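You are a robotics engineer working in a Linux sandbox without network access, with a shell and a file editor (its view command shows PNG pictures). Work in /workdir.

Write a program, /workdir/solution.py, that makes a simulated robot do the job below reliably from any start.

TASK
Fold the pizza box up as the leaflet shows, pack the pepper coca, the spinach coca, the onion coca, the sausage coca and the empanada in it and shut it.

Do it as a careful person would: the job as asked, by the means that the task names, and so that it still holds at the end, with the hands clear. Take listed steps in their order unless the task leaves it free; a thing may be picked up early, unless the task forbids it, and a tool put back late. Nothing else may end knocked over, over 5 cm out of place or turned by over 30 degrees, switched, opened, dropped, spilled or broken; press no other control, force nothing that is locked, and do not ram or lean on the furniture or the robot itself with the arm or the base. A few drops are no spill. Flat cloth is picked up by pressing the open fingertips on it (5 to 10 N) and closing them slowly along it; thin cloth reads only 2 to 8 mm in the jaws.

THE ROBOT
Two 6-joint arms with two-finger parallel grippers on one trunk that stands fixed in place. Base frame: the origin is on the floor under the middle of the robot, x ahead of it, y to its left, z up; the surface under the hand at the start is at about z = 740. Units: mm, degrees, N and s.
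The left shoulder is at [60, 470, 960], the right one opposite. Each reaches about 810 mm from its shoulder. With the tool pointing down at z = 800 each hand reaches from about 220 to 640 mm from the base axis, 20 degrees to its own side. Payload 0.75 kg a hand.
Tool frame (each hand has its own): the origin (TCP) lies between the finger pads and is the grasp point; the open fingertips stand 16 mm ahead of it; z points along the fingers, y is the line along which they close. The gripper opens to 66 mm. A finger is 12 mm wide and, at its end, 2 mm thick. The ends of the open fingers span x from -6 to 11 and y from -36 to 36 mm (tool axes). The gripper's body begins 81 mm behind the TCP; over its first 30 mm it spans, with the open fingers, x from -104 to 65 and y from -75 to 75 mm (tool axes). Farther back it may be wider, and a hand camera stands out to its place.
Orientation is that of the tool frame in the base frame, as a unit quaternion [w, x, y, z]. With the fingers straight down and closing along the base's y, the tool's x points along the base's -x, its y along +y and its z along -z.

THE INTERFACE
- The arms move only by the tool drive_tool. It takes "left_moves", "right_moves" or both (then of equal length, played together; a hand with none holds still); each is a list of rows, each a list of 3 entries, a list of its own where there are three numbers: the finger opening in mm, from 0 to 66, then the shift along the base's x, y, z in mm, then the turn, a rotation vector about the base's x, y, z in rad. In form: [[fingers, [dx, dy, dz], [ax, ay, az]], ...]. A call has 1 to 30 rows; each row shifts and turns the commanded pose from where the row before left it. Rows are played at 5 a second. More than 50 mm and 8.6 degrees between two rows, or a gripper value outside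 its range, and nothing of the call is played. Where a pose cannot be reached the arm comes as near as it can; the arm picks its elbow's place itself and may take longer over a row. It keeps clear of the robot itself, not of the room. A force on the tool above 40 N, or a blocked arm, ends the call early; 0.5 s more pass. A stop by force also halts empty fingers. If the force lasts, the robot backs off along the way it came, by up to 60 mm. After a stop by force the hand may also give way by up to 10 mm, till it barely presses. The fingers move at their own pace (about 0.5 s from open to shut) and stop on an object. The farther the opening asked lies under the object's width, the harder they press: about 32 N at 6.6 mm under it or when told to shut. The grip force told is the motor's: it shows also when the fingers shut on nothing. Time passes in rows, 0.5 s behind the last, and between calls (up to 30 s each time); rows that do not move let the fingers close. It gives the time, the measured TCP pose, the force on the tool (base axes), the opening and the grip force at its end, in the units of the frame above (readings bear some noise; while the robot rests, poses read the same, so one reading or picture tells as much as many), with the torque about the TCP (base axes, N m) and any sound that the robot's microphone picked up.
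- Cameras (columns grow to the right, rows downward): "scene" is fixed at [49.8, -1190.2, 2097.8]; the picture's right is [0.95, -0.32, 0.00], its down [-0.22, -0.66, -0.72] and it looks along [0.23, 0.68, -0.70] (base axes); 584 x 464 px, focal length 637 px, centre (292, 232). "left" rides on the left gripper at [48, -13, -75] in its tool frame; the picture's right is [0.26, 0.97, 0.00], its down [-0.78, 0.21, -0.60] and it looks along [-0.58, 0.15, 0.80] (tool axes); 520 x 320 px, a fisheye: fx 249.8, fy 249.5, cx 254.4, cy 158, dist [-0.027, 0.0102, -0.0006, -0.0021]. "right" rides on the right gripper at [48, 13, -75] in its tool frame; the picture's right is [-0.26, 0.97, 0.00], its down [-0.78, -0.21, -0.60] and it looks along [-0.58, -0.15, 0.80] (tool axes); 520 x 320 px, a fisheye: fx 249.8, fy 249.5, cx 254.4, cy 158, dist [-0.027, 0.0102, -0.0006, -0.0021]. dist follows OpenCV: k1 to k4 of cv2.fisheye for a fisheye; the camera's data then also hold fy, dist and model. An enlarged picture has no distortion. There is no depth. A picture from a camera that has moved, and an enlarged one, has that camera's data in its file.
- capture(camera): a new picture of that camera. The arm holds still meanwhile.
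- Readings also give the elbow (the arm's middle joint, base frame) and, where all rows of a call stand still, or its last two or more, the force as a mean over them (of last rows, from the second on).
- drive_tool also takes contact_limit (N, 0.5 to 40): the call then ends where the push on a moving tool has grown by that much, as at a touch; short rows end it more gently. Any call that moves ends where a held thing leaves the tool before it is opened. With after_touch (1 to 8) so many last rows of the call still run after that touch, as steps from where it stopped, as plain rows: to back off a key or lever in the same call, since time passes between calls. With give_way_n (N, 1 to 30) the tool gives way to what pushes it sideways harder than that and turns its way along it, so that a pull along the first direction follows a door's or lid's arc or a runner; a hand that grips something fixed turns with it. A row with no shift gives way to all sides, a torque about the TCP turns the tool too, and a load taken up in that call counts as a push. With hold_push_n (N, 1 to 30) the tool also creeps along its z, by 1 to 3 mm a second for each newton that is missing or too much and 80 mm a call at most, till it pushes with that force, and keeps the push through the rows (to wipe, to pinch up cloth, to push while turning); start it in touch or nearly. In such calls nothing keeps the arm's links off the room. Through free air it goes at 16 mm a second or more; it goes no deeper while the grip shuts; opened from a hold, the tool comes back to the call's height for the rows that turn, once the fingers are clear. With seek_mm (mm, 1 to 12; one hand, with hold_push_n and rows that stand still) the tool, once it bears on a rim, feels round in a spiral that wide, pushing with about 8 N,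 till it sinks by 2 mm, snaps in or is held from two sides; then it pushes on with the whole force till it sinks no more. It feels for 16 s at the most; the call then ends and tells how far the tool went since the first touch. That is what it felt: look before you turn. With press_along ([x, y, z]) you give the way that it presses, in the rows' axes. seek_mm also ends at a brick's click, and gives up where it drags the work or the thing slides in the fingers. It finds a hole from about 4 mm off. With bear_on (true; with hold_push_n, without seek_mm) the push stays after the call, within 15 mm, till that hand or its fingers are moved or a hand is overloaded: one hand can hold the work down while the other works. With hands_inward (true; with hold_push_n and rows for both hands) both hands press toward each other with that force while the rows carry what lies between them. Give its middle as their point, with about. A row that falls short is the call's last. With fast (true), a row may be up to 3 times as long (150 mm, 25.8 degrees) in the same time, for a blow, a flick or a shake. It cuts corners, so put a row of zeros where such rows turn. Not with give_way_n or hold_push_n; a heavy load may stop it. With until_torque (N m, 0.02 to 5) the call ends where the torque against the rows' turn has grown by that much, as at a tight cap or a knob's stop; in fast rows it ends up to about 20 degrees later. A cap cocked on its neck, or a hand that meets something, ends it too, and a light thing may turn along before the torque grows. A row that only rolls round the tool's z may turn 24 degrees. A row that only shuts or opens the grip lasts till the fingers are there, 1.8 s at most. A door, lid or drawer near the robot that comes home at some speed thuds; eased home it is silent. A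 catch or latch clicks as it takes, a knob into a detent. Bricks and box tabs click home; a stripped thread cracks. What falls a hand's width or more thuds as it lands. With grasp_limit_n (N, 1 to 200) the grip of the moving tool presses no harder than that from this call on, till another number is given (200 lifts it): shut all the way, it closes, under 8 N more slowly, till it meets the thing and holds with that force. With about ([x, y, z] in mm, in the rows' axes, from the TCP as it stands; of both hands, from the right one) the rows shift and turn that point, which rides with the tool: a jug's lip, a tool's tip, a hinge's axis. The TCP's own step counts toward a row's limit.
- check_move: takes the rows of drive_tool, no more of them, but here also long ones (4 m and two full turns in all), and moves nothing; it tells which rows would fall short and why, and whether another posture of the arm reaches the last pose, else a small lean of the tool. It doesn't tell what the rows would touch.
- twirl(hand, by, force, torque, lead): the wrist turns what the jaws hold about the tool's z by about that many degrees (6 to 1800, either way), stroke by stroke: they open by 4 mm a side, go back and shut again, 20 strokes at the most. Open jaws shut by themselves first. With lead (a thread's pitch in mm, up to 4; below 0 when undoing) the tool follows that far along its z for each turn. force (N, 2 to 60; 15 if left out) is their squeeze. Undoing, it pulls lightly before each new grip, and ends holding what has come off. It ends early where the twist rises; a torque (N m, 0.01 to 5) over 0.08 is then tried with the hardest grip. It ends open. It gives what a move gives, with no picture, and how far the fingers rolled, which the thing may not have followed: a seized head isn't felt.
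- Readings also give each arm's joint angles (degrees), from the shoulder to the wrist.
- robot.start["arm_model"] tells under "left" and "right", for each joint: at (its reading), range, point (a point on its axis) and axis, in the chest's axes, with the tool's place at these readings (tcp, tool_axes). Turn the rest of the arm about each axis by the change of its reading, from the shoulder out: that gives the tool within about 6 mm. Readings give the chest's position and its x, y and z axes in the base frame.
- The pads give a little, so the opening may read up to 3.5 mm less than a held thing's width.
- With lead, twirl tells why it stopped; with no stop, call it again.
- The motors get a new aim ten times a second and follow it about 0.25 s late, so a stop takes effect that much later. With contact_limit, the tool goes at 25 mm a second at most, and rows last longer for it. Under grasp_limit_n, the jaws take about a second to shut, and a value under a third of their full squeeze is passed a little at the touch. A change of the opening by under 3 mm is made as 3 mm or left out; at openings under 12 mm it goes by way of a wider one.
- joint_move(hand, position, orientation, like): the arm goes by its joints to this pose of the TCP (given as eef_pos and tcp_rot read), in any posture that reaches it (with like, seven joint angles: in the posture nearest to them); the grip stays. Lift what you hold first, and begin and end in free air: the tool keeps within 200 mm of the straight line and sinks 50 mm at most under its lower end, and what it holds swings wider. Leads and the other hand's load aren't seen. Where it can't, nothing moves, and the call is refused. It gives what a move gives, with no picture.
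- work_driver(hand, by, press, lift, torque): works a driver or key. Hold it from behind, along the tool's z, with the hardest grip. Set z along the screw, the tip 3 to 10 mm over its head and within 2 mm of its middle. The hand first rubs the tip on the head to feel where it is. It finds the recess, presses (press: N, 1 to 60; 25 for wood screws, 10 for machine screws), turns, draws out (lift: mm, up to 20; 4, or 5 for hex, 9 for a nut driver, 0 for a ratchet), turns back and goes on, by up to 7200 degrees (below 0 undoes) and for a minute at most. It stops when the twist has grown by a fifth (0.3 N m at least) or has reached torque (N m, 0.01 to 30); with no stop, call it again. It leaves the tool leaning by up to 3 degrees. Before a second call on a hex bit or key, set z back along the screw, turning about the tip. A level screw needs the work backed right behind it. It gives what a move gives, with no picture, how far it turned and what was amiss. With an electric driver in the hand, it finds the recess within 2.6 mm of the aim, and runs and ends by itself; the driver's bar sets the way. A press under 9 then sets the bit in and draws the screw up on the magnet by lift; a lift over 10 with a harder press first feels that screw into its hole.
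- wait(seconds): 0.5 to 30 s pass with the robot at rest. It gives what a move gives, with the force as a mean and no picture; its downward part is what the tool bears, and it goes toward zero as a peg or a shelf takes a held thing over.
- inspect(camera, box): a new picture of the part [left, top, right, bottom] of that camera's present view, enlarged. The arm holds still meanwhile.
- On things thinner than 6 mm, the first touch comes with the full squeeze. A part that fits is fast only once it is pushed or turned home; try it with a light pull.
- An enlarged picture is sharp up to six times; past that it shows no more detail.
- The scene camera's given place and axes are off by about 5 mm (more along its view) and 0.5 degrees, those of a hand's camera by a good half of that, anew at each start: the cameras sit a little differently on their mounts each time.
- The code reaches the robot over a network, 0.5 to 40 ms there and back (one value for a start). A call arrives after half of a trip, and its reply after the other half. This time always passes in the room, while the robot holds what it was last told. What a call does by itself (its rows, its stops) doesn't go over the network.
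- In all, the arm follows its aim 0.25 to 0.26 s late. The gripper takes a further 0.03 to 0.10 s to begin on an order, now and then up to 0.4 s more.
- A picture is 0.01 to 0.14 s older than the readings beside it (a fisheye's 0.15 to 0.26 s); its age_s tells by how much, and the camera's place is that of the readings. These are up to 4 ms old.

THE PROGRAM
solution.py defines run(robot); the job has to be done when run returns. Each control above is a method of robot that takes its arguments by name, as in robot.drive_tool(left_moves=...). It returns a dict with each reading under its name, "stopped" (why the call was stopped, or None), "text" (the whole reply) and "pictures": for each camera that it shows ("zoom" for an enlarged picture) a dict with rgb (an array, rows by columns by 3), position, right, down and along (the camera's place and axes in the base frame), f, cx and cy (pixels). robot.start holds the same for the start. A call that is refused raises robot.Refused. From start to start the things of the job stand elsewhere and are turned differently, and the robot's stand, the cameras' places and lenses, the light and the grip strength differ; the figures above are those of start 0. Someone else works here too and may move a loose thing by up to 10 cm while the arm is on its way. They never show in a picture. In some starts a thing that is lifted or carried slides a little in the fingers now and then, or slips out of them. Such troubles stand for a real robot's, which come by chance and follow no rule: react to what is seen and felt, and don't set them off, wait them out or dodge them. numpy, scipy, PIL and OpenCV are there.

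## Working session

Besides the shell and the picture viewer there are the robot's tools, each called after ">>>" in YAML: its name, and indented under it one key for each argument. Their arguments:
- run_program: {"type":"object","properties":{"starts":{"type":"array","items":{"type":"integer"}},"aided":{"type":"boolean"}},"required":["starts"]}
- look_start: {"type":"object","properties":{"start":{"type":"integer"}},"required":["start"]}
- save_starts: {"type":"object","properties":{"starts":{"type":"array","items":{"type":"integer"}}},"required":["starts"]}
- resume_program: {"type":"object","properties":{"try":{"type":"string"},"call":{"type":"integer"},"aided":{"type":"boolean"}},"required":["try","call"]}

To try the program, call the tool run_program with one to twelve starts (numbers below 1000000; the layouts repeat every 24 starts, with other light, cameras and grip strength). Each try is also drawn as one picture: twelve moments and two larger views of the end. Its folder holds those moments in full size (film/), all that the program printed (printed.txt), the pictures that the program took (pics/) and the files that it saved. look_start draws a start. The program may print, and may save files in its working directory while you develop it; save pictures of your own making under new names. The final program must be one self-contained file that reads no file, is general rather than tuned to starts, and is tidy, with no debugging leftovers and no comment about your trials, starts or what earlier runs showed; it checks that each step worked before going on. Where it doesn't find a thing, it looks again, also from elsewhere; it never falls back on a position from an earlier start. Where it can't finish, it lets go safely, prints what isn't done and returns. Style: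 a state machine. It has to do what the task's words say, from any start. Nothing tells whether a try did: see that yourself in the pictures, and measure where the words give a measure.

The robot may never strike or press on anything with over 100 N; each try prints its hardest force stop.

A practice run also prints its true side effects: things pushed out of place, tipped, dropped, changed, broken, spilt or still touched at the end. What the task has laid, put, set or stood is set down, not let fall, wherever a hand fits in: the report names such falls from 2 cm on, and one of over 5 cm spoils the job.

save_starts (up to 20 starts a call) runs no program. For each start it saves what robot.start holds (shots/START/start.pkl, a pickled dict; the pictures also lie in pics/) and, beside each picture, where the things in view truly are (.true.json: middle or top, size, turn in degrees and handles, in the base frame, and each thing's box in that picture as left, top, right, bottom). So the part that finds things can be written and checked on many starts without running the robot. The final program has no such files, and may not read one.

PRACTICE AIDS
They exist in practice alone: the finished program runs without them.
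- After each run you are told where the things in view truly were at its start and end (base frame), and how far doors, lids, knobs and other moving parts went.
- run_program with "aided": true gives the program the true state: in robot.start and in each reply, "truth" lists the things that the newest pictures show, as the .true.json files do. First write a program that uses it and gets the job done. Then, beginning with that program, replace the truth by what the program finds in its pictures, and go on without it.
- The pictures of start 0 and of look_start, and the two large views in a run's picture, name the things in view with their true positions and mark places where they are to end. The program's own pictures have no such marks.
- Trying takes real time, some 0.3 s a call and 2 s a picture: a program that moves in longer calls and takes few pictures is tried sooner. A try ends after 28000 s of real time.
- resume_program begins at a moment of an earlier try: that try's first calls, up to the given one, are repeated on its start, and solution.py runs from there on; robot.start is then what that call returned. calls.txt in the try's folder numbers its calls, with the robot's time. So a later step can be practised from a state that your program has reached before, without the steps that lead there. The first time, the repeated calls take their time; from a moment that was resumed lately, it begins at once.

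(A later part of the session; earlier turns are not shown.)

```bash
cd /workdir; cat src/z_job.py
```

```text
# ---------------------------------------------------------------- the job

class Job:
    """The state machine. Each state looks at what is done, does one step and names the next state."""
    AT_EASE = 0.35
    STAGES = {"survey": "finding the blank", "fold_sides": "the sides", "fold_ears": "the ears", "fold_front": "the front",
              "lock_front": "the tabs", "fold_wings": "the wings", "fold_flap": "the flap", "raise_lid": "raising the lid",
              "pack": "packing", "shut": "shutting the lid"}

    def __init__(self, robot):
        self.rig = Rig(robot)
        self.tracker = self.rig.tracker
        self.tries, self.force_stops, self.bends = Counter(), Counter(), {}
        self.stage, self.doing, self.trouble, self.last_seen = "survey", None, None, []

    def run(self, state="survey"):
        while state:
            self.stage = state if state in self.STAGES else self.stage
            try:
                state = self.step(state)
            except Stopped as stop:
                self.force_stops[self.doing] += "force" in str(stop)
                state = "recover"
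            except Stuck as stuck:
                self.trouble, state = stuck, "give_up"

    def step(self, state):
        return getattr(self, state)()

    def attempt(self, what, most):
        """Count a try at something, and tell how many came before it."""
        self.doing = what
        self.tries[what] += 1
        if self.tries[what] > most:
            raise Stuck(f"{what} did not work in {most} tries")
        return self.tries[what] - 1

    def once_before(self, what, preparation):
        """Tells whether a preparation is still allowed before the next try at something, and counts it."""
        key = preparation, what, self.tries[what]
        self.tries[key] += 1
        return self.tries[key] == 1

    # ---- troubles

    def let_go(self):
        rig = self.rig
        for arm in rig.arms:
            arm.fixed_lag, arm.holding = None, False
        low = [arm for arm in rig.arms if arm.aim[2, 3] < rig.safe_height() - 10]
        if low:
            rig.move({arm: [Step(None, max(arm.width + 14 * (arm.reading("grip_force") > 1), 24), NO_FORCE), STILL] for arm in low})
            rig.move({arm: [Step(backed(arm.aim, 60))] for arm in low}, 15, free=True)

    def recover(self):
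        """After a move that ended early: let go, draw back and look again."""
        self.attempt("getting clear", 30)
        self.let_go()
        if self.stage != "survey":
            self.tracker.loosen(15, 5, CREASES, 1)
            self.rig.inspect([name for name, doubt in self.tracker.doubts.items() if doubt > 2.5], 2.5)
        return self.stage

    def give_up(self):
        with suppress(Stopped):
            self.let_go()
            self.rig.park(*self.rig.arms)
        print(f"Not done: {', '.join(list(self.STAGES.values())[list(self.STAGES).index(self.stage):])} ({self.trouble}).")

    # ---- finding things

    def survey(self):
        """Find the blank, learn the arms' offsets on it, and chart the table."""
        rig, aside = self.rig, 40 * self.attempt("finding the blank", 3)
        self.tracker.forget()
        pictures = [rig.picture(arm) for arm in rig.arms]
        for y, tipped in ((170 + aside, -12), (170 + aside, 15), (450, 18), (420, -8)):
            views = {arm: pose((330 + 3 * tipped, y * arm.side, 1060), attitude(lean(X, tipped), Y)) for arm in rig.arms}
            rig.move({arm: arm.route(view, OPEN) for arm, view in views.items()}, 45, 8, free=True)
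            pictures += [rig.picture(arm) for arm in rig.arms]
        scene = Picture(rig.robot.capture(camera="scene")["pictures"]["scene"])
        self.tracker.assume_place(find_blank([(view, self.tracker.camera(view)) for view in [scene] + pictures[:6]])[1], 15, 3)
        if sum(self.tracker.fit_box(picture) for picture in pictures[2:6] + pictures[:2]) < 3:
            return "survey"
        rig.room.chart([(picture, self.tracker.camera(picture)) for picture in pictures], rig.box)
        if not all(self.calibrate(arm) for arm in rig.arms):
            return "survey"
        rig.room.chart([(picture, self.tracker.camera(picture)) for picture in pictures], rig.box)
        return "fold_sides"

    def calibrate(self, arm):
        """Look at the blank in several postures. Tells whether it was found where it was expected."""
        rig, found = self.rig, 0
        spots = placed(rig.box, grid((-40, 0, 40), range(-100, 260, 20), (0,)))
        spot = spots[(abs(length((spots - arm.linkage.shoulder)[:, :2]) - 470) + abs(spots[:, 0] - 380) / 3).argmin()]
        for shift, tipped, roll in (((-20, 50, 140), 0, 0), ((30, 20, 130), 10, -50), ((0, 0, 110), 10, 50)):
            point = spot + np.multiply(shift, [1, arm.side, 1])
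            rig.fly(arm, pose(point, arm.natural(point, tipped) @ turn(Z, roll * arm.side)))
            found += rig.look(arm)
        rig.park(arm)
        return found >= 2

    # ---- finding a place to work

    def ahead(self, group):
        """The moves of a group, which one place of the box should suit, and those of the next group."""
        rig, sides = self.rig, dict.fromkeys(SIDES, 93)
        tray = dict.fromkeys(SIDES + FRONT_EARS + BACK_EARS + FRONT_CHAIN, 90)
        creased = {**tray, **dict.fromkeys(WINGS, 95), FLAP: 60}
        groups = {"sides": [skill for name in SIDES for skill in (Pry(rig, name, {}), Press(rig, name, angles={}))],
                  "ears": [Twist(rig, name, angles={**sides, name: -40}) for name in FRONT_EARS + BACK_EARS],
                  "front": [Front(rig, sides), PressTop(rig)],
                  "wings": [skill for name in WINGS + (FLAP,) for skill in (Pry(rig, name, tray), Press(rig, name, angles=tray))],
                  "lid": [RaiseLid(rig, creased)],
                  "pack": self.packing(),
                  "shut": [Shut(rig, {**creased, "back wall": 25})]}
        return [skills for skills in list(groups.values())[list(groups).index(group):] if skills][:2]

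    def perform(self, skill, group, what, most, creases=(), within=1.5):
        """Make a move and look at these creases, or first bring the box to where it can be made. Tells which."""
        rig = self.rig
        if not self.tracker.knows(creases, 3) and self.once_before(what, "looking"):
            rig.inspect(creases, 2.5)
            return False
        variety = self.tries[what] // 2
        possible = skill.choose(rig.box, variety)
        now = skill.comfort(rig.box[None])[0] if possible else 0
        if now < self.AT_EASE and (self.once_before(what, "moving the box") or not possible):
            if self.move_box_for(skill, group, now):
                return False
            if not skill.choose(rig.box, variety):
                raise Stuck(f"there is no place for {what}")
        self.attempt(what, most)
        skill.run()
        rig.inspect(creases, within, skill.lookout)
        return True

    def move_box_for(self, skill, group, now):
        """Bring the box to a better place for a move and for those that follow. Tells whether there is one."""
        rig, here = self.rig, self.tracker.place
        places = grid(range(330, 450, 10), range(-260, 261, 20), 180 * np.round(here[2] / 180) + np.arange(-30, 31, 7.5))
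        gap = np.min([rig.room.card_gap(planar(here + (places - here) * share), rig.angles) + 20 * (1 - share)
                      for share in (0.33, 0.67, 1)], 0)
        places, gap = places[gap > 10], gap[gap > 10]
        comfort = np.minimum(skill.comfort(planar(places)), 1)
        keep = np.flatnonzero(comfort > max(min(comfort.max(initial=0) - 0.3, 0.6), now + 0.15))
        keep = keep[::len(keep) // 250 + 1]
        places, merit = places[keep], (3 * comfort + np.minimum(gap, 30) / 30)[keep]
        for weight, skills in zip((1, 0.3), self.ahead(group)):
            merit += weight * sum(np.clip(other.comfort(planar(places)), 0, 1) for other in skills)
        merit -= length((places - here) * [1, 1, 3]) / 300
        places = places[np.argsort(-merit)]
        while len(places):
            if skill.choose(planar(places[0])) and self.move_box(places[0]):
                return True
            places = places[length((places - places[0]) * [1, 1, 3]) > 30]
        return False

    def move_box(self, place):
        """Bring the box to a place, or some of the way there. Tells whether the hands could."""
        rig = self.rig
        way = np.r_[placed(inverse(rig.box), np.r_[place[:2], TABLE])[:2], place[2] - self.tracker.place[2]]
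        for share in (1, 0.6, 0.3):
            for mover in (Grip(rig, (40, 0, 60), way * share), Drag(rig, way * share)):
                if mover.choose(rig.box):
                    self.attempt("moving the box", 25)
                    mover.run()
                    rig.inspect()
                    return True
        return False

    # ---- folding

    def bend_for(self, name, rest, first):
        """How far to bend a crease so that it comes to rest at an angle, learning from the last try."""
        last, now = self.bends.get(name), self.rig.angles[name]
        return first if last is None else last + (rest - now) / 0.63 * (abs(rest - now) < 15)

    def fold_flaps(self, names, group, least, rest, first_bend, seconds):
        """One step in folding the sides, the wings or the flap. Tells whether they all stand far enough."""
        rig, angles = self.rig, self.rig.angles
        todo = [name for name in names if angles[name] < least]
        if not todo:
            return True
        name = min(todo, key=lambda name: angles[name] > 7)
        if angles[name] < 7:
            what = f"lifting the {name}"
            self.perform(Pry(rig, name, pressing=max(30 - 2.5 * self.force_stops[what], 22)), group, what, 10, [name], 2)
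        else:
            press = Press(rig, name, self.bend_for(name, rest, first_bend), seconds)
            if self.perform(press, group, f"folding the {name}", 7, [name], 1):
                self.bends[name] = press.goal
        return False

    def fold_sides(self):
        return "fold_ears" if self.fold_flaps(SIDES, "sides", 92, 96, 156, 60) else "fold_sides"

    def fold_ears(self):
        angles = self.rig.angles
        todo = [name for name in FRONT_EARS + BACK_EARS if angles[name] < (78 if name in FRONT_EARS else 89)]
        if not todo:
            return "fold_front"
        name, what = todo[0], f"folding the {todo[0]}"
        self.perform(Twist(self.rig, name, min(168 + 4 * self.tries[what], 180)), "ears", what, 6, [name])
        return "fold_ears"

    def front_is_rolled(self):
        wall, top, inner = (self.rig.angles[name] for name in FRONT_CHAIN)
        return wall > 84 and top + inner > 165

    def fold_front(self):
        if self.front_is_rolled():
            return "lock_front"
        for name in SIDES:
            what = f"standing the {name} upright"
            if self.rig.angles[name] < 90.5 and self.tries[what] <= self.tries["rolling the front"]:
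                self.perform(Grip(self.rig, (40, 0, 60), sides=[name]), "front", what, 9, [name])
                return "fold_front"
        self.perform(Front(self.rig), "front", "rolling the front", 6, FRONT_CHAIN, 2.5)
        return "fold_front"

    def lock_front(self):
        """Press on the front until both tabs have clicked, or until it is plain that it holds."""
        what = "pressing the tabs home"
        if not self.front_is_rolled():
            return "fold_front"
        if self.rig.clicks >= len(TABS) or self.tries[what] >= 3:
            return "fold_wings"
        self.perform(PressTop(self.rig), "front", what, 3, FRONT_CHAIN, 2.5)
        return "lock_front"

    def fold_wings(self):
        return "fold_flap" if self.fold_flaps(WINGS, "wings", 92, 98, 158, 30) else "fold_wings"

    def fold_flap(self):
        return "raise_lid" if self.fold_flaps([FLAP], "wings", 53, 60, 108, 0) else "fold_flap"

    def raise_lid(self):
        if self.rig.angles["back wall"] > 15:
            return "pack"
        self.perform(RaiseLid(self.rig), "lid", "raising the lid", 4, ["back wall", "lid"])
        return "raise_lid"

    # ---- packing

    def find_foods(self):
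        """Look over the boards, then where a food went missing, then over the whole table, until all have been seen."""
        rig = self.rig
        turn = self.attempt("finding the food", 12)
        spots = self.last_seen[::-1] + [np.r_[place[:2], TABLE + BOARD] for place, _ in rig.room.boards]
        spots += [placed(rig.box, THICKNESS * Z)] + list(grid((400, 600), (-600, -400, -200, 0, 200, 400, 600), (TABLE + 5,)))
        for spot in spots:
            views = list(rig.vantages(spot))
            for arm, view in (views[turn % 2:] + views)[:2]:
                if len(rig.foods) + len(rig.packed) < len(FOODS):
                    rig.fly(arm, view)
                    rig.look_for_foods(arm, spot)
        return "pack"

    def packing(self):
        """A move for each food that is still to be packed: the first to the middle, the others each to their own side."""
        rig = self.rig
        foods = [rig.foods[name] for name in FOODS if name in rig.foods]
        free = free_places(rig.packed.values())
        first = int(not rig.packed)
        pairs = [*zip(foods[:first], free), *zip(sorted(foods[first:], key=lambda food: food.place[1]),
                                                 sorted(free[first:], key=lambda place: placed(rig.box, place * [1, 1, 0])[1]))]
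        return [Pack(rig, *pair) for pair in sorted(pairs, key=lambda pair: FOODS.index(pair[0].name))]

    def pack(self):
        rig = self.rig
        if len(rig.packed) == len(FOODS):
            return "check_tray"
        if len(rig.packed) + len(rig.foods) < len(FOODS):
            return "find_foods"
        moves = self.packing()
        hardest = min(moves, key=lambda move: move.comfort(rig.box[None])[0])
        now = max(hardest.comfort(rig.box[None])[0], 0)
        if now < self.AT_EASE and self.once_before("packing", "moving the box"):
            self.move_box_for(hardest, "pack", now)
            return "pack"
        move, what = moves[0], f"packing the {moves[0].food.name}"
        if not move.choose(rig.box):
            elsewhere = [Pack(rig, move.food, place) for place in free_places(rig.packed.values())]
            move = next((other for other in elsewhere if other.choose(rig.box)), move)
        if rig.in_tray(move.food) is not None and (self.tries[what] > 3 or not move.choose(rig.box)):
            rig.accept(move.food)
            return "pack"
        move.wary = self.tries[what] < 2
        try:
            if self.perform(move, "pack", what, 8):
                rig.look_for_foods(move.arm, placed(rig.box, np.r_[move.place[:2], THICKNESS]), 100)
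        finally:
            self.last_seen = [move.food.pose[:3, 3]] + [np.r_[arm.pose[:2, 3], TABLE + 5] for arm in [move.arm] if arm]
        return "pack"

    def check_tray(self):
        rig, middle = self.rig, placed(self.rig.box, THICKNESS * Z)
        if self.attempt("checking the tray", 20) < 3:
            for arm, view in islice(rig.vantages(middle), 1):
                rig.fly(arm, view)
                rig.look_for_foods(arm, middle)
        return "pack" if rig.foods else "shut"

    # ---- shutting

    def shut(self):
        angles = self.rig.angles
        if angles["back wall"] > 80 and angles["back wall"] + angles["lid"] > 172:
            return "finish"
        self.perform(Shut(self.rig), "shut", "shutting the lid", 6, ["back wall", "lid"])
        return "shut"

    def finish(self):
        self.rig.park(*self.rig.arms)


def run(robot):
    Job(robot).run()
```

```bash
cd /workdir; cat src/g_skills.py
```

```text
# ---------------------------------------------------------------- moves on the box

Way = namedtuple("Way", "merit arm settings path")


class Skill:
    """A move that can be made in several ways, each given by a few tool poses in the box's frame."""
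    ENOUGH, WIDTH, BERTH = 1.2, OPEN, 20

    def __init__(self, rig, angles=None):
        self.rig, self.tracker = rig, rig.tracker
        self.angles = rig.angles if angles is None else angles
        self.way, self.arm, self.helpers, self.raises = None, None, [], []

    def ways(self):
        """Each way's drawback, followed by its settings."""
        raise NotImplementedError

    def setup(self, *settings):
        raise NotImplementedError

    def outline(self):
        """The poses that the hand must be able to take, in their order."""
        raise NotImplementedError

    def firm_spots(self):
        """The points that the hand presses on, which need the table under them."""
        return [np.zeros(3)]

    # ---- planning

    @cached_property
    def table(self):
        """The settings, drawbacks, outlines and firm spots of all ways."""
        rows = []
        for drawback, *settings in self.ways():
            self.setup(*settings)
            rows.append((settings, drawback, self.outline(), self.firm_spots()))
        settings, *columns = zip(*rows) if rows else ([], [], np.zeros((0, 1, 4, 4)), np.zeros((0, 1, 3)))
        return (settings, *map(np.array, columns))

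    @cached_property
    def rising_card(self):
        """The card's corners on their way up."""
        return np.vstack([np.zeros((0, 3))] + [card_corners({**self.angles, name: angle})
                                               for name in self.raises for angle in (30, 90)])

    def ratings(self, arm, boxes):
        """How comfortable each way is for an arm, with the box at each of these poses."""
        *_, paths, spots = self.table
        firm = (placed(boxes[:, None], spots)[..., 0].min(-1) - Room.FIRM_FROM) / 5 + 1
        free = (Room.stand_gap(boxes, self.rising_card)[:, None] - 4) / 10
        return np.minimum(self.rig.comfort(arm, boxes[:, None, None] @ paths), np.minimum(firm, free))

    def best_comfort(self, arm, boxes):
        parts = np.array_split(boxes, len(boxes) * len(self.table[0]) // 20000 + 1)
        return np.concatenate([self.ratings(arm, part).max(1, initial=-9) for part in parts])

    def comfort(self, boxes):
        """How comfortable the best way is, the other hand's part included."""
        best = np.full(len(boxes), -9.0)
        for arm in self.rig.arms:
            comfort = self.best_comfort(arm, boxes)
            for helper in self.helpers:
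                likely = comfort > np.maximum(best, 0)
                comfort[likely] = np.minimum(comfort[likely], helper.best_comfort(arm.other, boxes[likely]))
            best = np.maximum(best, comfort)
        return best

    def ranked(self, arms, box):
        """The ways that can be played, the best first."""
        found = [Way(min(comfort, self.ENOUGH) - drawback * np.clip(comfort, 0.3, 1), arm, settings, box @ path) for arm in arms
                 for comfort, settings, drawback, path in zip(self.ratings(arm, box[None])[0], *self.table[:3]) if comfort > 0]
        return sorted(found, key=lambda way: -way.merit)

    def adopt(self, way):
        self.way, self.arm = way, way.arm
        self.setup(*way.settings)

    def swept(self, ways):
        """The room that an arm needs for each of its ways, coming and going included."""
        paths = np.array([way.path for way in ways])
        return ways[0].arm.cloud(np.concatenate([paths, pose(70 * Z) @ paths[:, [0, -1]]], 1), self.WIDTH)

    def choose(self, box, variety=0):
        """Settle on a good way that leaves the other hand room for its part. Tells whether there is one."""
        options = []
        for arm in self.rig.arms:
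            ways = self.ranked([arm], box)
            for way in ways[:4] + ways[4::len(ways) // 8 + 1]:
                self.adopt(way)
                parts = [helper.beside(self, box) for helper in self.helpers]
                if all(parts):
                    options.append((way.merit + sum(part.merit for part in parts) / 2, way, parts))
        options.sort(key=lambda option: -option[0])
        good = [option for option in options if option[0] > options[0][0] - 0.5]
        if good:
            _, way, parts = good[variety % len(good)]
            for skill, part in zip([self] + self.helpers, [way] + parts):
                skill.adopt(part)
        return bool(good)

    def beside(self, main, box):
        """The other hand's best way that keeps clear of a move, if there is one."""
        taken, ways, best = cKDTree(self.taken_by(main, box)), self.ranked([main.arm.other], box), None
        while ways and not (best and best.merit >= ways[0].merit):
            some, ways = ways[:40], ways[40:]
            for way, gap in zip(some, taken.query(self.swept(some)[:, ::3], distance_upper_bound=50)[0].min(1)):
                merit = way.merit + (min(gap, 50) - 50) / 15
                if gap > self.BERTH and not (best and best.merit >= merit):
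                    best = way._replace(merit=merit)
        return best

    def taken_by(self, main, box):
        return main.swept([main.way])[0]

    # ---- playing

    @property
    def lookout(self):
        """The hand that has a good view of the work when the move is over."""
        return self.arm

    def step(self, T=None, width=None, force=None):
        """A step given in the box's frame."""
        box = self.rig.box
        return Step(None if T is None else box @ T, width, None if force is None else box[:3, :3] @ force)

    def tip(self, y=0.0, x=2.5):
        """Where a spot of the fingertips' plane is, in the box's frame."""
        return placed(inverse(self.rig.box) @ self.arm.pose, [x, y, FINGERTIP])

    def fly(self, T, width=None):
        self.rig.fly(self.arm, self.rig.box @ T, self.WIDTH if width is None else width)

    def sight(self, T, width=None):
        """Hover at a pose and take a close look at the box."""
        self.fly(T, width)
        self.tracker.loosen(2.5, 1)
        if not self.rig.look(self.arm):
            raise Stopped("the box is not where it was")

    def hover(self, T, width=None):
        """Come to rest at a pose in free air."""
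        self.arm.glide(self.step(T, width), pace=15)
        if length(difference(self.arm.aim, self.rig.box @ T)[:3]) > 2:
            self.arm.glide(self.step(T), pace=15)

    def lift_off(self):
        lift_off(self.rig, self.arm)


class Hold(Skill):
    """Press the box to the table with both fingertips, on card that lies flat, while it stays or moves some way."""

    def __init__(self, rig, spots, travel=np.zeros(3), angles=None):
        super().__init__(rig, angles)
        self.spots, self.travel = spots, travel

    def ways(self):
        raised = card_points(self.angles)
        raised = cKDTree(np.vstack([raised[raised[:, 2] > 9], Z * 1e3]))
        fingers = np.vstack(hand_parts(np.eye(4), self.WIDTH)[:2])
        for spot, heading, tipped in product(self.spots, range(0, 360, 30), (8, 22, 36)):
            self.setup(spot, heading, tipped)
            if raised.query(placed(self.pressing, fingers), distance_upper_bound=12)[0].min() > 9:
                yield tipped / 70 + length(spot - self.spots[0]) / 250, spot, heading, tipped

    def setup(self, spot, heading, tipped):
        self.spot = np.r_[spot, THICKNESS]
        self.pressing = tip_at(self.spot, leaning(turn(Z, heading)[:, 0], tipped), x=7.0)

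    def outline(self):
        return [self.pressing] + [planar(self.travel, 0) @ self.pressing] * bool(self.travel.any())

    def firm_spots(self):
        return [self.spot, placed(planar(self.travel, 0), self.spot)]

    def take(self):
        touch_down(self.rig, {self.arm: self.rig.box @ self.pressing}, 9)
        self.arm.move(Step(force=self.arm.push_for(29, 22)), STILL)


def touch_down(rig, goals, force):
    """Bring open fingertips down on the card and press."""
    rig.make_way(goals)
    rig.move({arm: arm.route(shifted(T, 20 * Z), OPEN, rig.safe_height()) for arm, T in goals.items()}, 45, 8, free=True)
    rig.move({arm: [Step(shifted(T, 10 * Z)), Step(shifted(T, 5 * Z)), Step(shifted(T, 2 * Z)), Step(T), Step(force=-force * Z), STILL]
              for arm, T in goals.items()}, 12)
    for arm in goals:
        arm.holding = True


def lift_off(rig, *arms):
    for arm in arms:
        arm.holding = False
    rig.move({arm: [RELAX, Step(shifted(arm.aim, 12 * Z)), Step(shifted(arm.aim, 80 * Z))] for arm in arms}, 35, free=True)


class Drag:
    """Slide the flat blank some way, given in its own frame, with a fingertip of each hand on it."""
    FORCE = 9.0
    SPOTS = grid((0, -55, 55), (0, -50, 50, 180, 230, 275, -120))

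    def __init__(self, rig, travel):
        self.rig, self.travel, self.holds = rig, travel, []

    def choose(self, box):
        hold = Hold(self.rig, self.SPOTS, self.travel)
        options = [{tuple(way.settings[0]): way for way in hold.ranked([arm], box)[::-1]}.values() for arm in self.rig.arms]

        def merit(pair):
            apart = (box[:2, :2] @ (pair[0].settings[0] - pair[1].settings[0]))[1]
            return min(way.merit for way in pair) + min(apart, 360) / 120

        for pair in sorted(product(*options), key=merit, reverse=True)[:12]:
            if cKDTree(hold.swept(pair[:1])[0]).query(hold.swept(pair[1:])[0])[0].min() > 35:
                self.holds = [Hold(self.rig, self.SPOTS, self.travel) for _ in pair]
                for hold, way in zip(self.holds, pair):
                    hold.adopt(way)
                return True
        return False

    def run(self):
        rig, box, down = self.rig, self.rig.box, -self.FORCE * Z
        slides = {hold: placed(box @ planar(self.travel, 0), hold.spot) - placed(box, hold.spot) for hold in self.holds}
        shares = np.linspace(0, 1, int(max(map(length, slides.values())) / 8) + 3)[1:]
        arms = [hold.arm for hold in self.holds]
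        touch_down(rig, {hold.arm: box @ hold.pressing for hold in self.holds}, self.FORCE)
        rig.assume_moved(self.travel, 10, 3)
        rig.move({hold.arm: [Step(box @ planar(self.travel * share, 0) @ hold.pressing, None,
                                  down + capped(slides[hold] / 2, self.FORCE / 2)) for share in shares] + [STILL]
                  for hold in self.holds})
        for _ in range(4):
            if max(length(arm.miss()[:2]) for arm in arms) < 2.5:
                break
            rig.move({arm: [Step(force=arm.force_to_arrive(2, 12)), STILL] for arm in arms})
        rig.move({arm: [Step(force=down)] for arm in arms})
        lift_off(rig, *arms)


class Grip(Skill):
    """Pinch a side wall from above, to hold the box, or to carry it some way and leave that side upright."""
    WIDTH, DEPTH, UPRIGHT, AT_STOP = 30.0, 23.0, 89.5, 92.5

    def __init__(self, rig, spots, travel=np.zeros(3), angles=None, sides=SIDES):
        super().__init__(rig, angles)
        self.spots, self.travel, self.sides = spots, travel, sides

    def ways(self):
        for name, v, flip, tipped in product(self.sides, self.spots, (1, -1), (0, -10, 10, -20, 20)):
            if self.angles[name] > 70:
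                yield abs(tipped) / 60 + abs(v - self.spots[0]) / 100, name, v, flip, tipped

    def setup(self, name, v, flip, tipped):
        up = PANELS[name].out
        self.name = name
        self.pinch = tip_at(PANELS[name].crease + up * (WALL - self.DEPTH) + Y * v,
                            attitude(Y * sin(tipped) - up * cos(tipped), Z * flip))

    def at(self, angle=None):
        return panel_poses({self.name: self.angles[self.name] if angle is None else angle})[self.name] @ self.pinch

    def outline(self):
        return [planar(self.travel * share, 0) @ self.at() for share in (0, 0.5, 1)]

    def take(self):
        self.sight(backed(self.at(), 85), 40)
        self.angles = self.rig.angles
        self.hover(backed(self.at(), self.DEPTH + 12), self.WIDTH)
        self.arm.move(self.step(self.at()), pace=12)
        self.arm.move(Step(width=0), STILL, grasp_limit_n=200)
        self.arm.holding = True
        if not 0.8 < self.arm.width < 7:
            raise Stopped("the side wall is not in the fingers")

    def stand_at(self, angle):
        self.arm.move(self.step(self.at()), Step(force=-8 * Z), self.step(self.at(angle), None, -14 * Z), pace=12)
        self.tracker.assume_angle(self.name, angle - 1, 2)

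    def rock(self):
        """Lean the upright side out and slowly in again: somewhere on that way the wall's top slips in beside it."""
        side, box = PANELS[self.name], self.rig.box
        here = inverse(box) @ self.arm.aim
        self.arm.move(*(self.step(swing(side.crease, np.cross(side.out, Z), degrees) @ here, None, push * side.out - 14 * Z)
                        for degrees, push in ((-3, 3), (2, -1))), STILL, spin=0.6)
        self.tracker.assume_angle(self.name, 91, 1.5)

    def let_go(self):
        self.arm.holding = False
        self.arm.glide(RELAX, Step(width=24), STILL, Step(backed(self.arm.aim, 30)), Step(backed(self.arm.aim, 90), 40), pace=30)

    def run(self):
        self.rig.park(self.arm.other)
        self.take()
        count = int(max(length(self.travel[:2]) / 12, abs(self.travel[2]) / 3)) + 2 * self.travel.any()
        steps = [self.step(planar(self.travel * share, 3) @ self.at()) for share in np.linspace(0, 1, count)]
        self.rig.assume_moved(self.travel, 5, 3)
        self.arm.move(*steps, self.step(self.at()), STILL, pace=14)
        self.stand_at(self.AT_STOP)
        self.let_go()


# ---------------------------------------------------------------- sides, ears, wings and flap

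class FlapSkill(Skill):
    """A move on a side, a wing or the flap while the panel that it hangs on lies flat."""
    LEEWAY = {**dict.fromkeys(SIDES, 65), **dict.fromkeys(WINGS, 25), FLAP: 55}

    def __init__(self, rig, name, angles=None):
        super().__init__(rig, angles)
        self.name, self.panel, self.raises = name, PANELS[name], [name]
        self.out, self.axis = self.panel.out, np.cross(self.panel.out, Z)
        self.span = ((self.panel.outline - self.panel.crease[:2]) @ self.out[:2]).max()

    def ways(self):
        for along, heading, tipped in product((0, -0.5, 0.5, -1, 1), (1, -1), (6, 12, 18)):
            yield tipped / 40 + abs(along) / 5, along, heading, tipped

    def setup(self, along, heading, tipped):
        """The fingers close across the crease and lean a little along it, so that one corner of each tip leads."""
        self.hinge = self.panel.crease + self.axis * along * self.LEEWAY[self.name]
        R = leaning(self.axis * heading, tipped)
        self.outer = np.sign(R[:, 1] @ self.out)
        self.upright = turn(Z, -6 * np.sign(np.cross(Z, R[:, 0]) @ self.out)) @ R

    def finger_at(self, point, tilt, width, finger):
        """The pose with the outer (1) or the inner (-1) fingertip at a point, tilted the way the card folds."""
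        return tip_at(point, turn(self.axis, tilt) @ self.upright, finger * self.outer * width / 2, 7.5)


class Pry(FlapSkill):
    """Start a crease from flat: one fingertip pins the card inside it, the other lifts the free edge."""
    GAP, FIRST_TILT, LAST_TILT = 62.5, -3.3, 38

    def __init__(self, rig, name, angles=None, pressing=30.0):
        super().__init__(rig, name, angles)
        self.pressing = pressing

    def anchor(self):
        return self.hinge - self.out * (self.GAP - self.span) + THICKNESS * Z

    def firm_spots(self):
        return [self.anchor()]

    def outline(self):
        return [self.finger_at(self.anchor(), tilt, width, -1) for tilt, width in ((0, OPEN), (20, 60), (40, 57))]

    def pinned(self, anchor, tilt, width, squeeze=0.0, force=None):
        return self.step(self.finger_at(anchor, tilt, width, -1), width - squeeze, force)

    def anchored(self):
        """Where the inner fingertip has got to."""
        return self.tip(-self.outer * self.arm.width / 2, 7.5)

    def run(self):
        arm, anchor, tilt, inward = self.arm, self.anchor(), self.FIRST_TILT, -2 * self.out
        self.sight(self.finger_at(anchor + 70 * Z, tilt, OPEN, -1))
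        self.hover(self.finger_at(anchor + 10 * Z, tilt, OPEN, -1))
        self.tracker.loosen(10, 3.5, [self.name], 8)
        arm.move(self.pinned(anchor, tilt, OPEN), Step(force=-12 * Z), STILL, pace=3, grasp_limit_n=200)
        anchor[2] = self.anchored()[2]
        arm.fix_lag(*(self.pinned(anchor, t, self.GAP).pose for t in (tilt, 16)))
        arm.move(self.pinned(anchor, tilt, OPEN, 0, inward - 20 * Z), self.pinned(anchor, tilt, self.GAP, 6), STILL, STILL,
                 late=True)
        arm.move(self.step(force=inward + arm.push_for(self.pressing)))
        for bent in (3, 9, 14, 18, 22, 26, 31, 37, 44, 52):
            width = arm.width
            slid = self.out * np.clip((self.anchored() - anchor) @ self.out, -2, self.GAP - width + 2)
            needed = bearing(self.span * sin(bent) - THICKNESS, self.span * cos(bent) + max(width + 2 - self.span, 0)) + 0.5
            if needed > self.LAST_TILT + 3 or width < self.span - 9:
                break
            tilt, push = min(needed, self.LAST_TILT), inward + arm.push_for(self.pressing - 3 * (bent > 18))
            arm.move(self.pinned(anchor + slid, tilt, width, min(11, 6 + bent / 3), push), spin=4)
            if bent > 3 and arm.reading("grip_force") < 3:
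                break
        self.tracker.assume_angle(self.name, max(float(springback(bent)) - 5, self.angles[self.name]), 7)
        arm.move(self.pinned(self.anchored(), tilt, arm.width, 0, -10 * Z), Step(force=-4 * Z))
        arm.fixed_lag = None
        arm.glide(RELAX, *(Step(shifted(arm.aim, rise * Z)) for rise in (5, 12, 22, 40)),
                  self.pinned(self.anchor() + 70 * Z, self.FIRST_TILT, OPEN), pace=25)


class Press(FlapSkill):
    """Fold a started crease over with the pad of the outer finger, while the other hand holds the box."""
    TILT, WIDTH, FROM_EDGE, MOMENT = -6, 60.0, 14.0, 200.0

    def __init__(self, rig, name, goal=150.0, seconds=0.0, angles=None):
        super().__init__(rig, name, angles)
        self.goal, self.seconds, self.level = goal, seconds, 0.0
        self.start = float(np.clip(self.angles.get(name, 0), 6, 110))
        if name in SIDES:
            spots = np.r_[grid((0, -55, 55), (0, -50, 50)), grid((0,), (115, -115))]
        else:
            spots = grid((0, -45, 45), (250, 215, 285, 180))
        self.helpers = [Hold(rig, spots, angles=angles)]

    def firm_spots(self):
        return [self.hinge - 12 * self.out]

    def contact(self, angle):
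        """Where the fingertip is when the card stands at an angle: under its edge at first, then on its back."""
        along, back = self.out * cos(angle) + Z * sin(angle), self.out * sin(angle) - Z * cos(angle)
        edge = self.hinge + (Z + back) * THICKNESS / 2 + self.span * along
        if angle >= 80:
            return edge - self.FROM_EDGE * along
        first = min(self.span * sin(self.start) - 1, self.FROM_EDGE)
        below = np.interp(angle, (50, 80), (first, self.FROM_EDGE))
        return edge - below * (Z + 0.19 * self.out)

    def at(self, angle, off=0.0):
        return self.finger_at(self.contact(angle) + off + self.level * Z, self.TILT, self.WIDTH, 1)

    def outline(self):
        return [self.at(self.start, 7 * self.out), self.at(70), self.at(self.goal)]

    def push(self, angle, bent):
        """The force on card that is bent so far beyond its rest."""
        strength = self.MOMENT / (self.span - self.FROM_EDGE) * np.clip(bent / 40, 0, 1)
        return strength * (Z * cos(angle) - self.out * sin(angle)) - self.out * np.interp(angle, (45, 80), (3, 0))

    def fingertip(self):
        return self.tip(self.outer * self.WIDTH / 2, 7.5) - self.level * Z

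    def find_table(self):
        """Touch the table beside the card's edge, so that the fingertip is sure to pass under it."""
        down = self.at(self.start, 7 * self.out - self.contact(self.start)[2] * Z)
        self.arm.move(self.step(down), Step(force=-9 * Z), STILL, pace=5)
        self.level = float(np.clip(self.fingertip()[2], -4, 4))

    def reached(self):
        inward, up = (self.fingertip() - self.hinge - Z * THICKNESS / 2) @ np.c_[-self.out, Z]
        return 180 - bearing(up, inward) + np.degrees(THICKNESS / 2 / np.hypot(inward, up))

    def bend_over(self, goal):
        """Push the card over in stages, trimming the push after each so that the fingertip keeps to its way."""
        arm, trim = self.arm, NO_FORCE
        arm.move(RELAX, self.step(self.at(self.start), None, self.push(self.start, 0)), STILL, pace=3)
        stages = [self.start] + [angle for angle in (85, 108, 128, 148) if self.start + 8 < angle < goal - 5] + [goal]
        for first, last in zip(stages, stages[1:]):
            steps = [self.step(self.at(angle), None, self.push(angle, angle - self.start))
                     for angle in np.linspace(first, last, int(abs(last - first) / 6) + 2)[1:]]
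            arm.move(*(step._replace(force=step.force + trim) for step in steps), STILL)
            trim = capped(trim + arm.force_to_arrive(2) - arm.drive.force, 5)

    def run(self):
        rig, arm, (holder,) = self.rig, self.arm, self.helpers
        holder.take()
        clear = 7 * self.out + (self.span * sin(self.start) + 10 - self.contact(self.start)[2]) * Z
        self.sight(self.at(self.start, clear + 40 * Z))
        self.start = float(np.clip(rig.angles[self.name], 6, 110))
        self.hover(self.at(self.start, clear))
        if self.start < 20:
            self.find_table()
        else:
            self.hover(self.at(self.start, 7 * self.out))
        self.tracker.loosen(4, 2, CREASES, 0.5)
        self.tracker.assume_angle(self.name, (self.start + springback(self.goal)) / 2, 30)
        for ear in (name for name in CREASES if PANELS[name].parent == self.name):
            self.tracker.assume_angle(ear, -35, 10)
        aim = min(self.goal, 145) if self.name in SIDES else self.goal
        self.bend_over(aim)
        for _ in range(8):
            lacking = self.goal - self.reached()
            if lacking < 1.5 or length(arm.felt) > 24:
                break
            aim += min(0.8 * lacking, 4)
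            arm.move(self.step(self.at(aim)), STILL)
        rig.wait(self.seconds)
        rest = springback(self.goal)
        arm.move(*(self.step(self.at(a), None, self.push(a, a - rest - 10) * (a > rest)) for a in np.linspace(aim, rest, 9)[1:]))
        arm.glide(self.step(self.at(rest, 10 * self.out), None, NO_FORCE), self.step(self.at(rest, 10 * self.out + 70 * Z)), pace=25)
        holder.lift_off()


class Twist(Skill):
    """Fold an ear in: pinch it from above and swing it round its crease, while the other hand holds the box."""
    WIDTH, SECONDS, SIDE_LEFT_AT = 30.0, 30, 93.0

    def __init__(self, rig, name, goal=168.0, angles=None):
        super().__init__(rig, angles)
        self.name, self.goal = name, goal
        self.panel, self.start = PANELS[name], self.angles.get(name, 0)
        self.depth = np.interp(goal, (155, 168), (20, 13))
        spots = (170, 240, -160) if name in FRONT_EARS else (-130, -160, -50, 230, 275)
        self.helpers = [Hold(rig, grid((0,), spots), angles=angles)]

    def ways(self):
        return [(0, 1), (0, -1)]

    def setup(self, flip):
        self.flip = flip

    def at(self, angle, above=0.0):
        side = self.panel.parent
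        up = PANELS[side].out
        spot = self.panel.crease + up * (49.4 - self.depth + above) + self.panel.out * (36 + self.depth / 3)
        leaning_in = np.interp(angle - self.start, (0, 40), (self.angles[side], self.SIDE_LEFT_AT))
        return panel_poses({side: leaning_in, self.name: angle})[self.name] @ tip_at(spot, attitude(-up, Z * self.flip))

    def outline(self):
        return [self.at(angle) for angle in np.linspace(self.start, self.goal, 5)]

    def swing(self, first, last, count):
        """A light push inward keeps the side from being bent back meanwhile."""
        inward = -2 * PANELS[self.panel.parent].out
        return [self.step(self.at(angle), None, inward * (angle > 60)) for angle in np.linspace(first, last, count)[1:]]

    def run(self):
        rig, arm, (holder,) = self.rig, self.arm, self.helpers
        holder.take()
        self.sight(self.at(self.start, 75), 40)
        self.angles, self.start = rig.angles, rig.angles[self.name]
        self.hover(self.at(self.start, self.depth + 12), self.WIDTH)
        rest = 86 if self.name in FRONT_EARS else 98
        self.tracker.loosen(4, 2, [self.name], 8)
        arm.move(self.step(self.at(self.start)), pace=10)
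        arm.move(Step(width=0), STILL, grasp_limit_n=200)
        self.tracker.assume_angles({self.panel.parent: (90.5, 2.4), self.name: (65, 22)})
        arm.move(*self.swing(self.start, self.goal, 26), STILL, spin=8)
        rig.wait(self.SECONDS)
        arm.move(*self.swing(self.goal, rest, 11), spin=8)
        self.tracker.assume_angle(self.name, rest, 15)
        arm.glide(Step(None, 22, NO_FORCE), STILL, self.step(self.at(rest, 35)), self.step(self.at(rest, 90), 40), pace=30)
        holder.lift_off()
```

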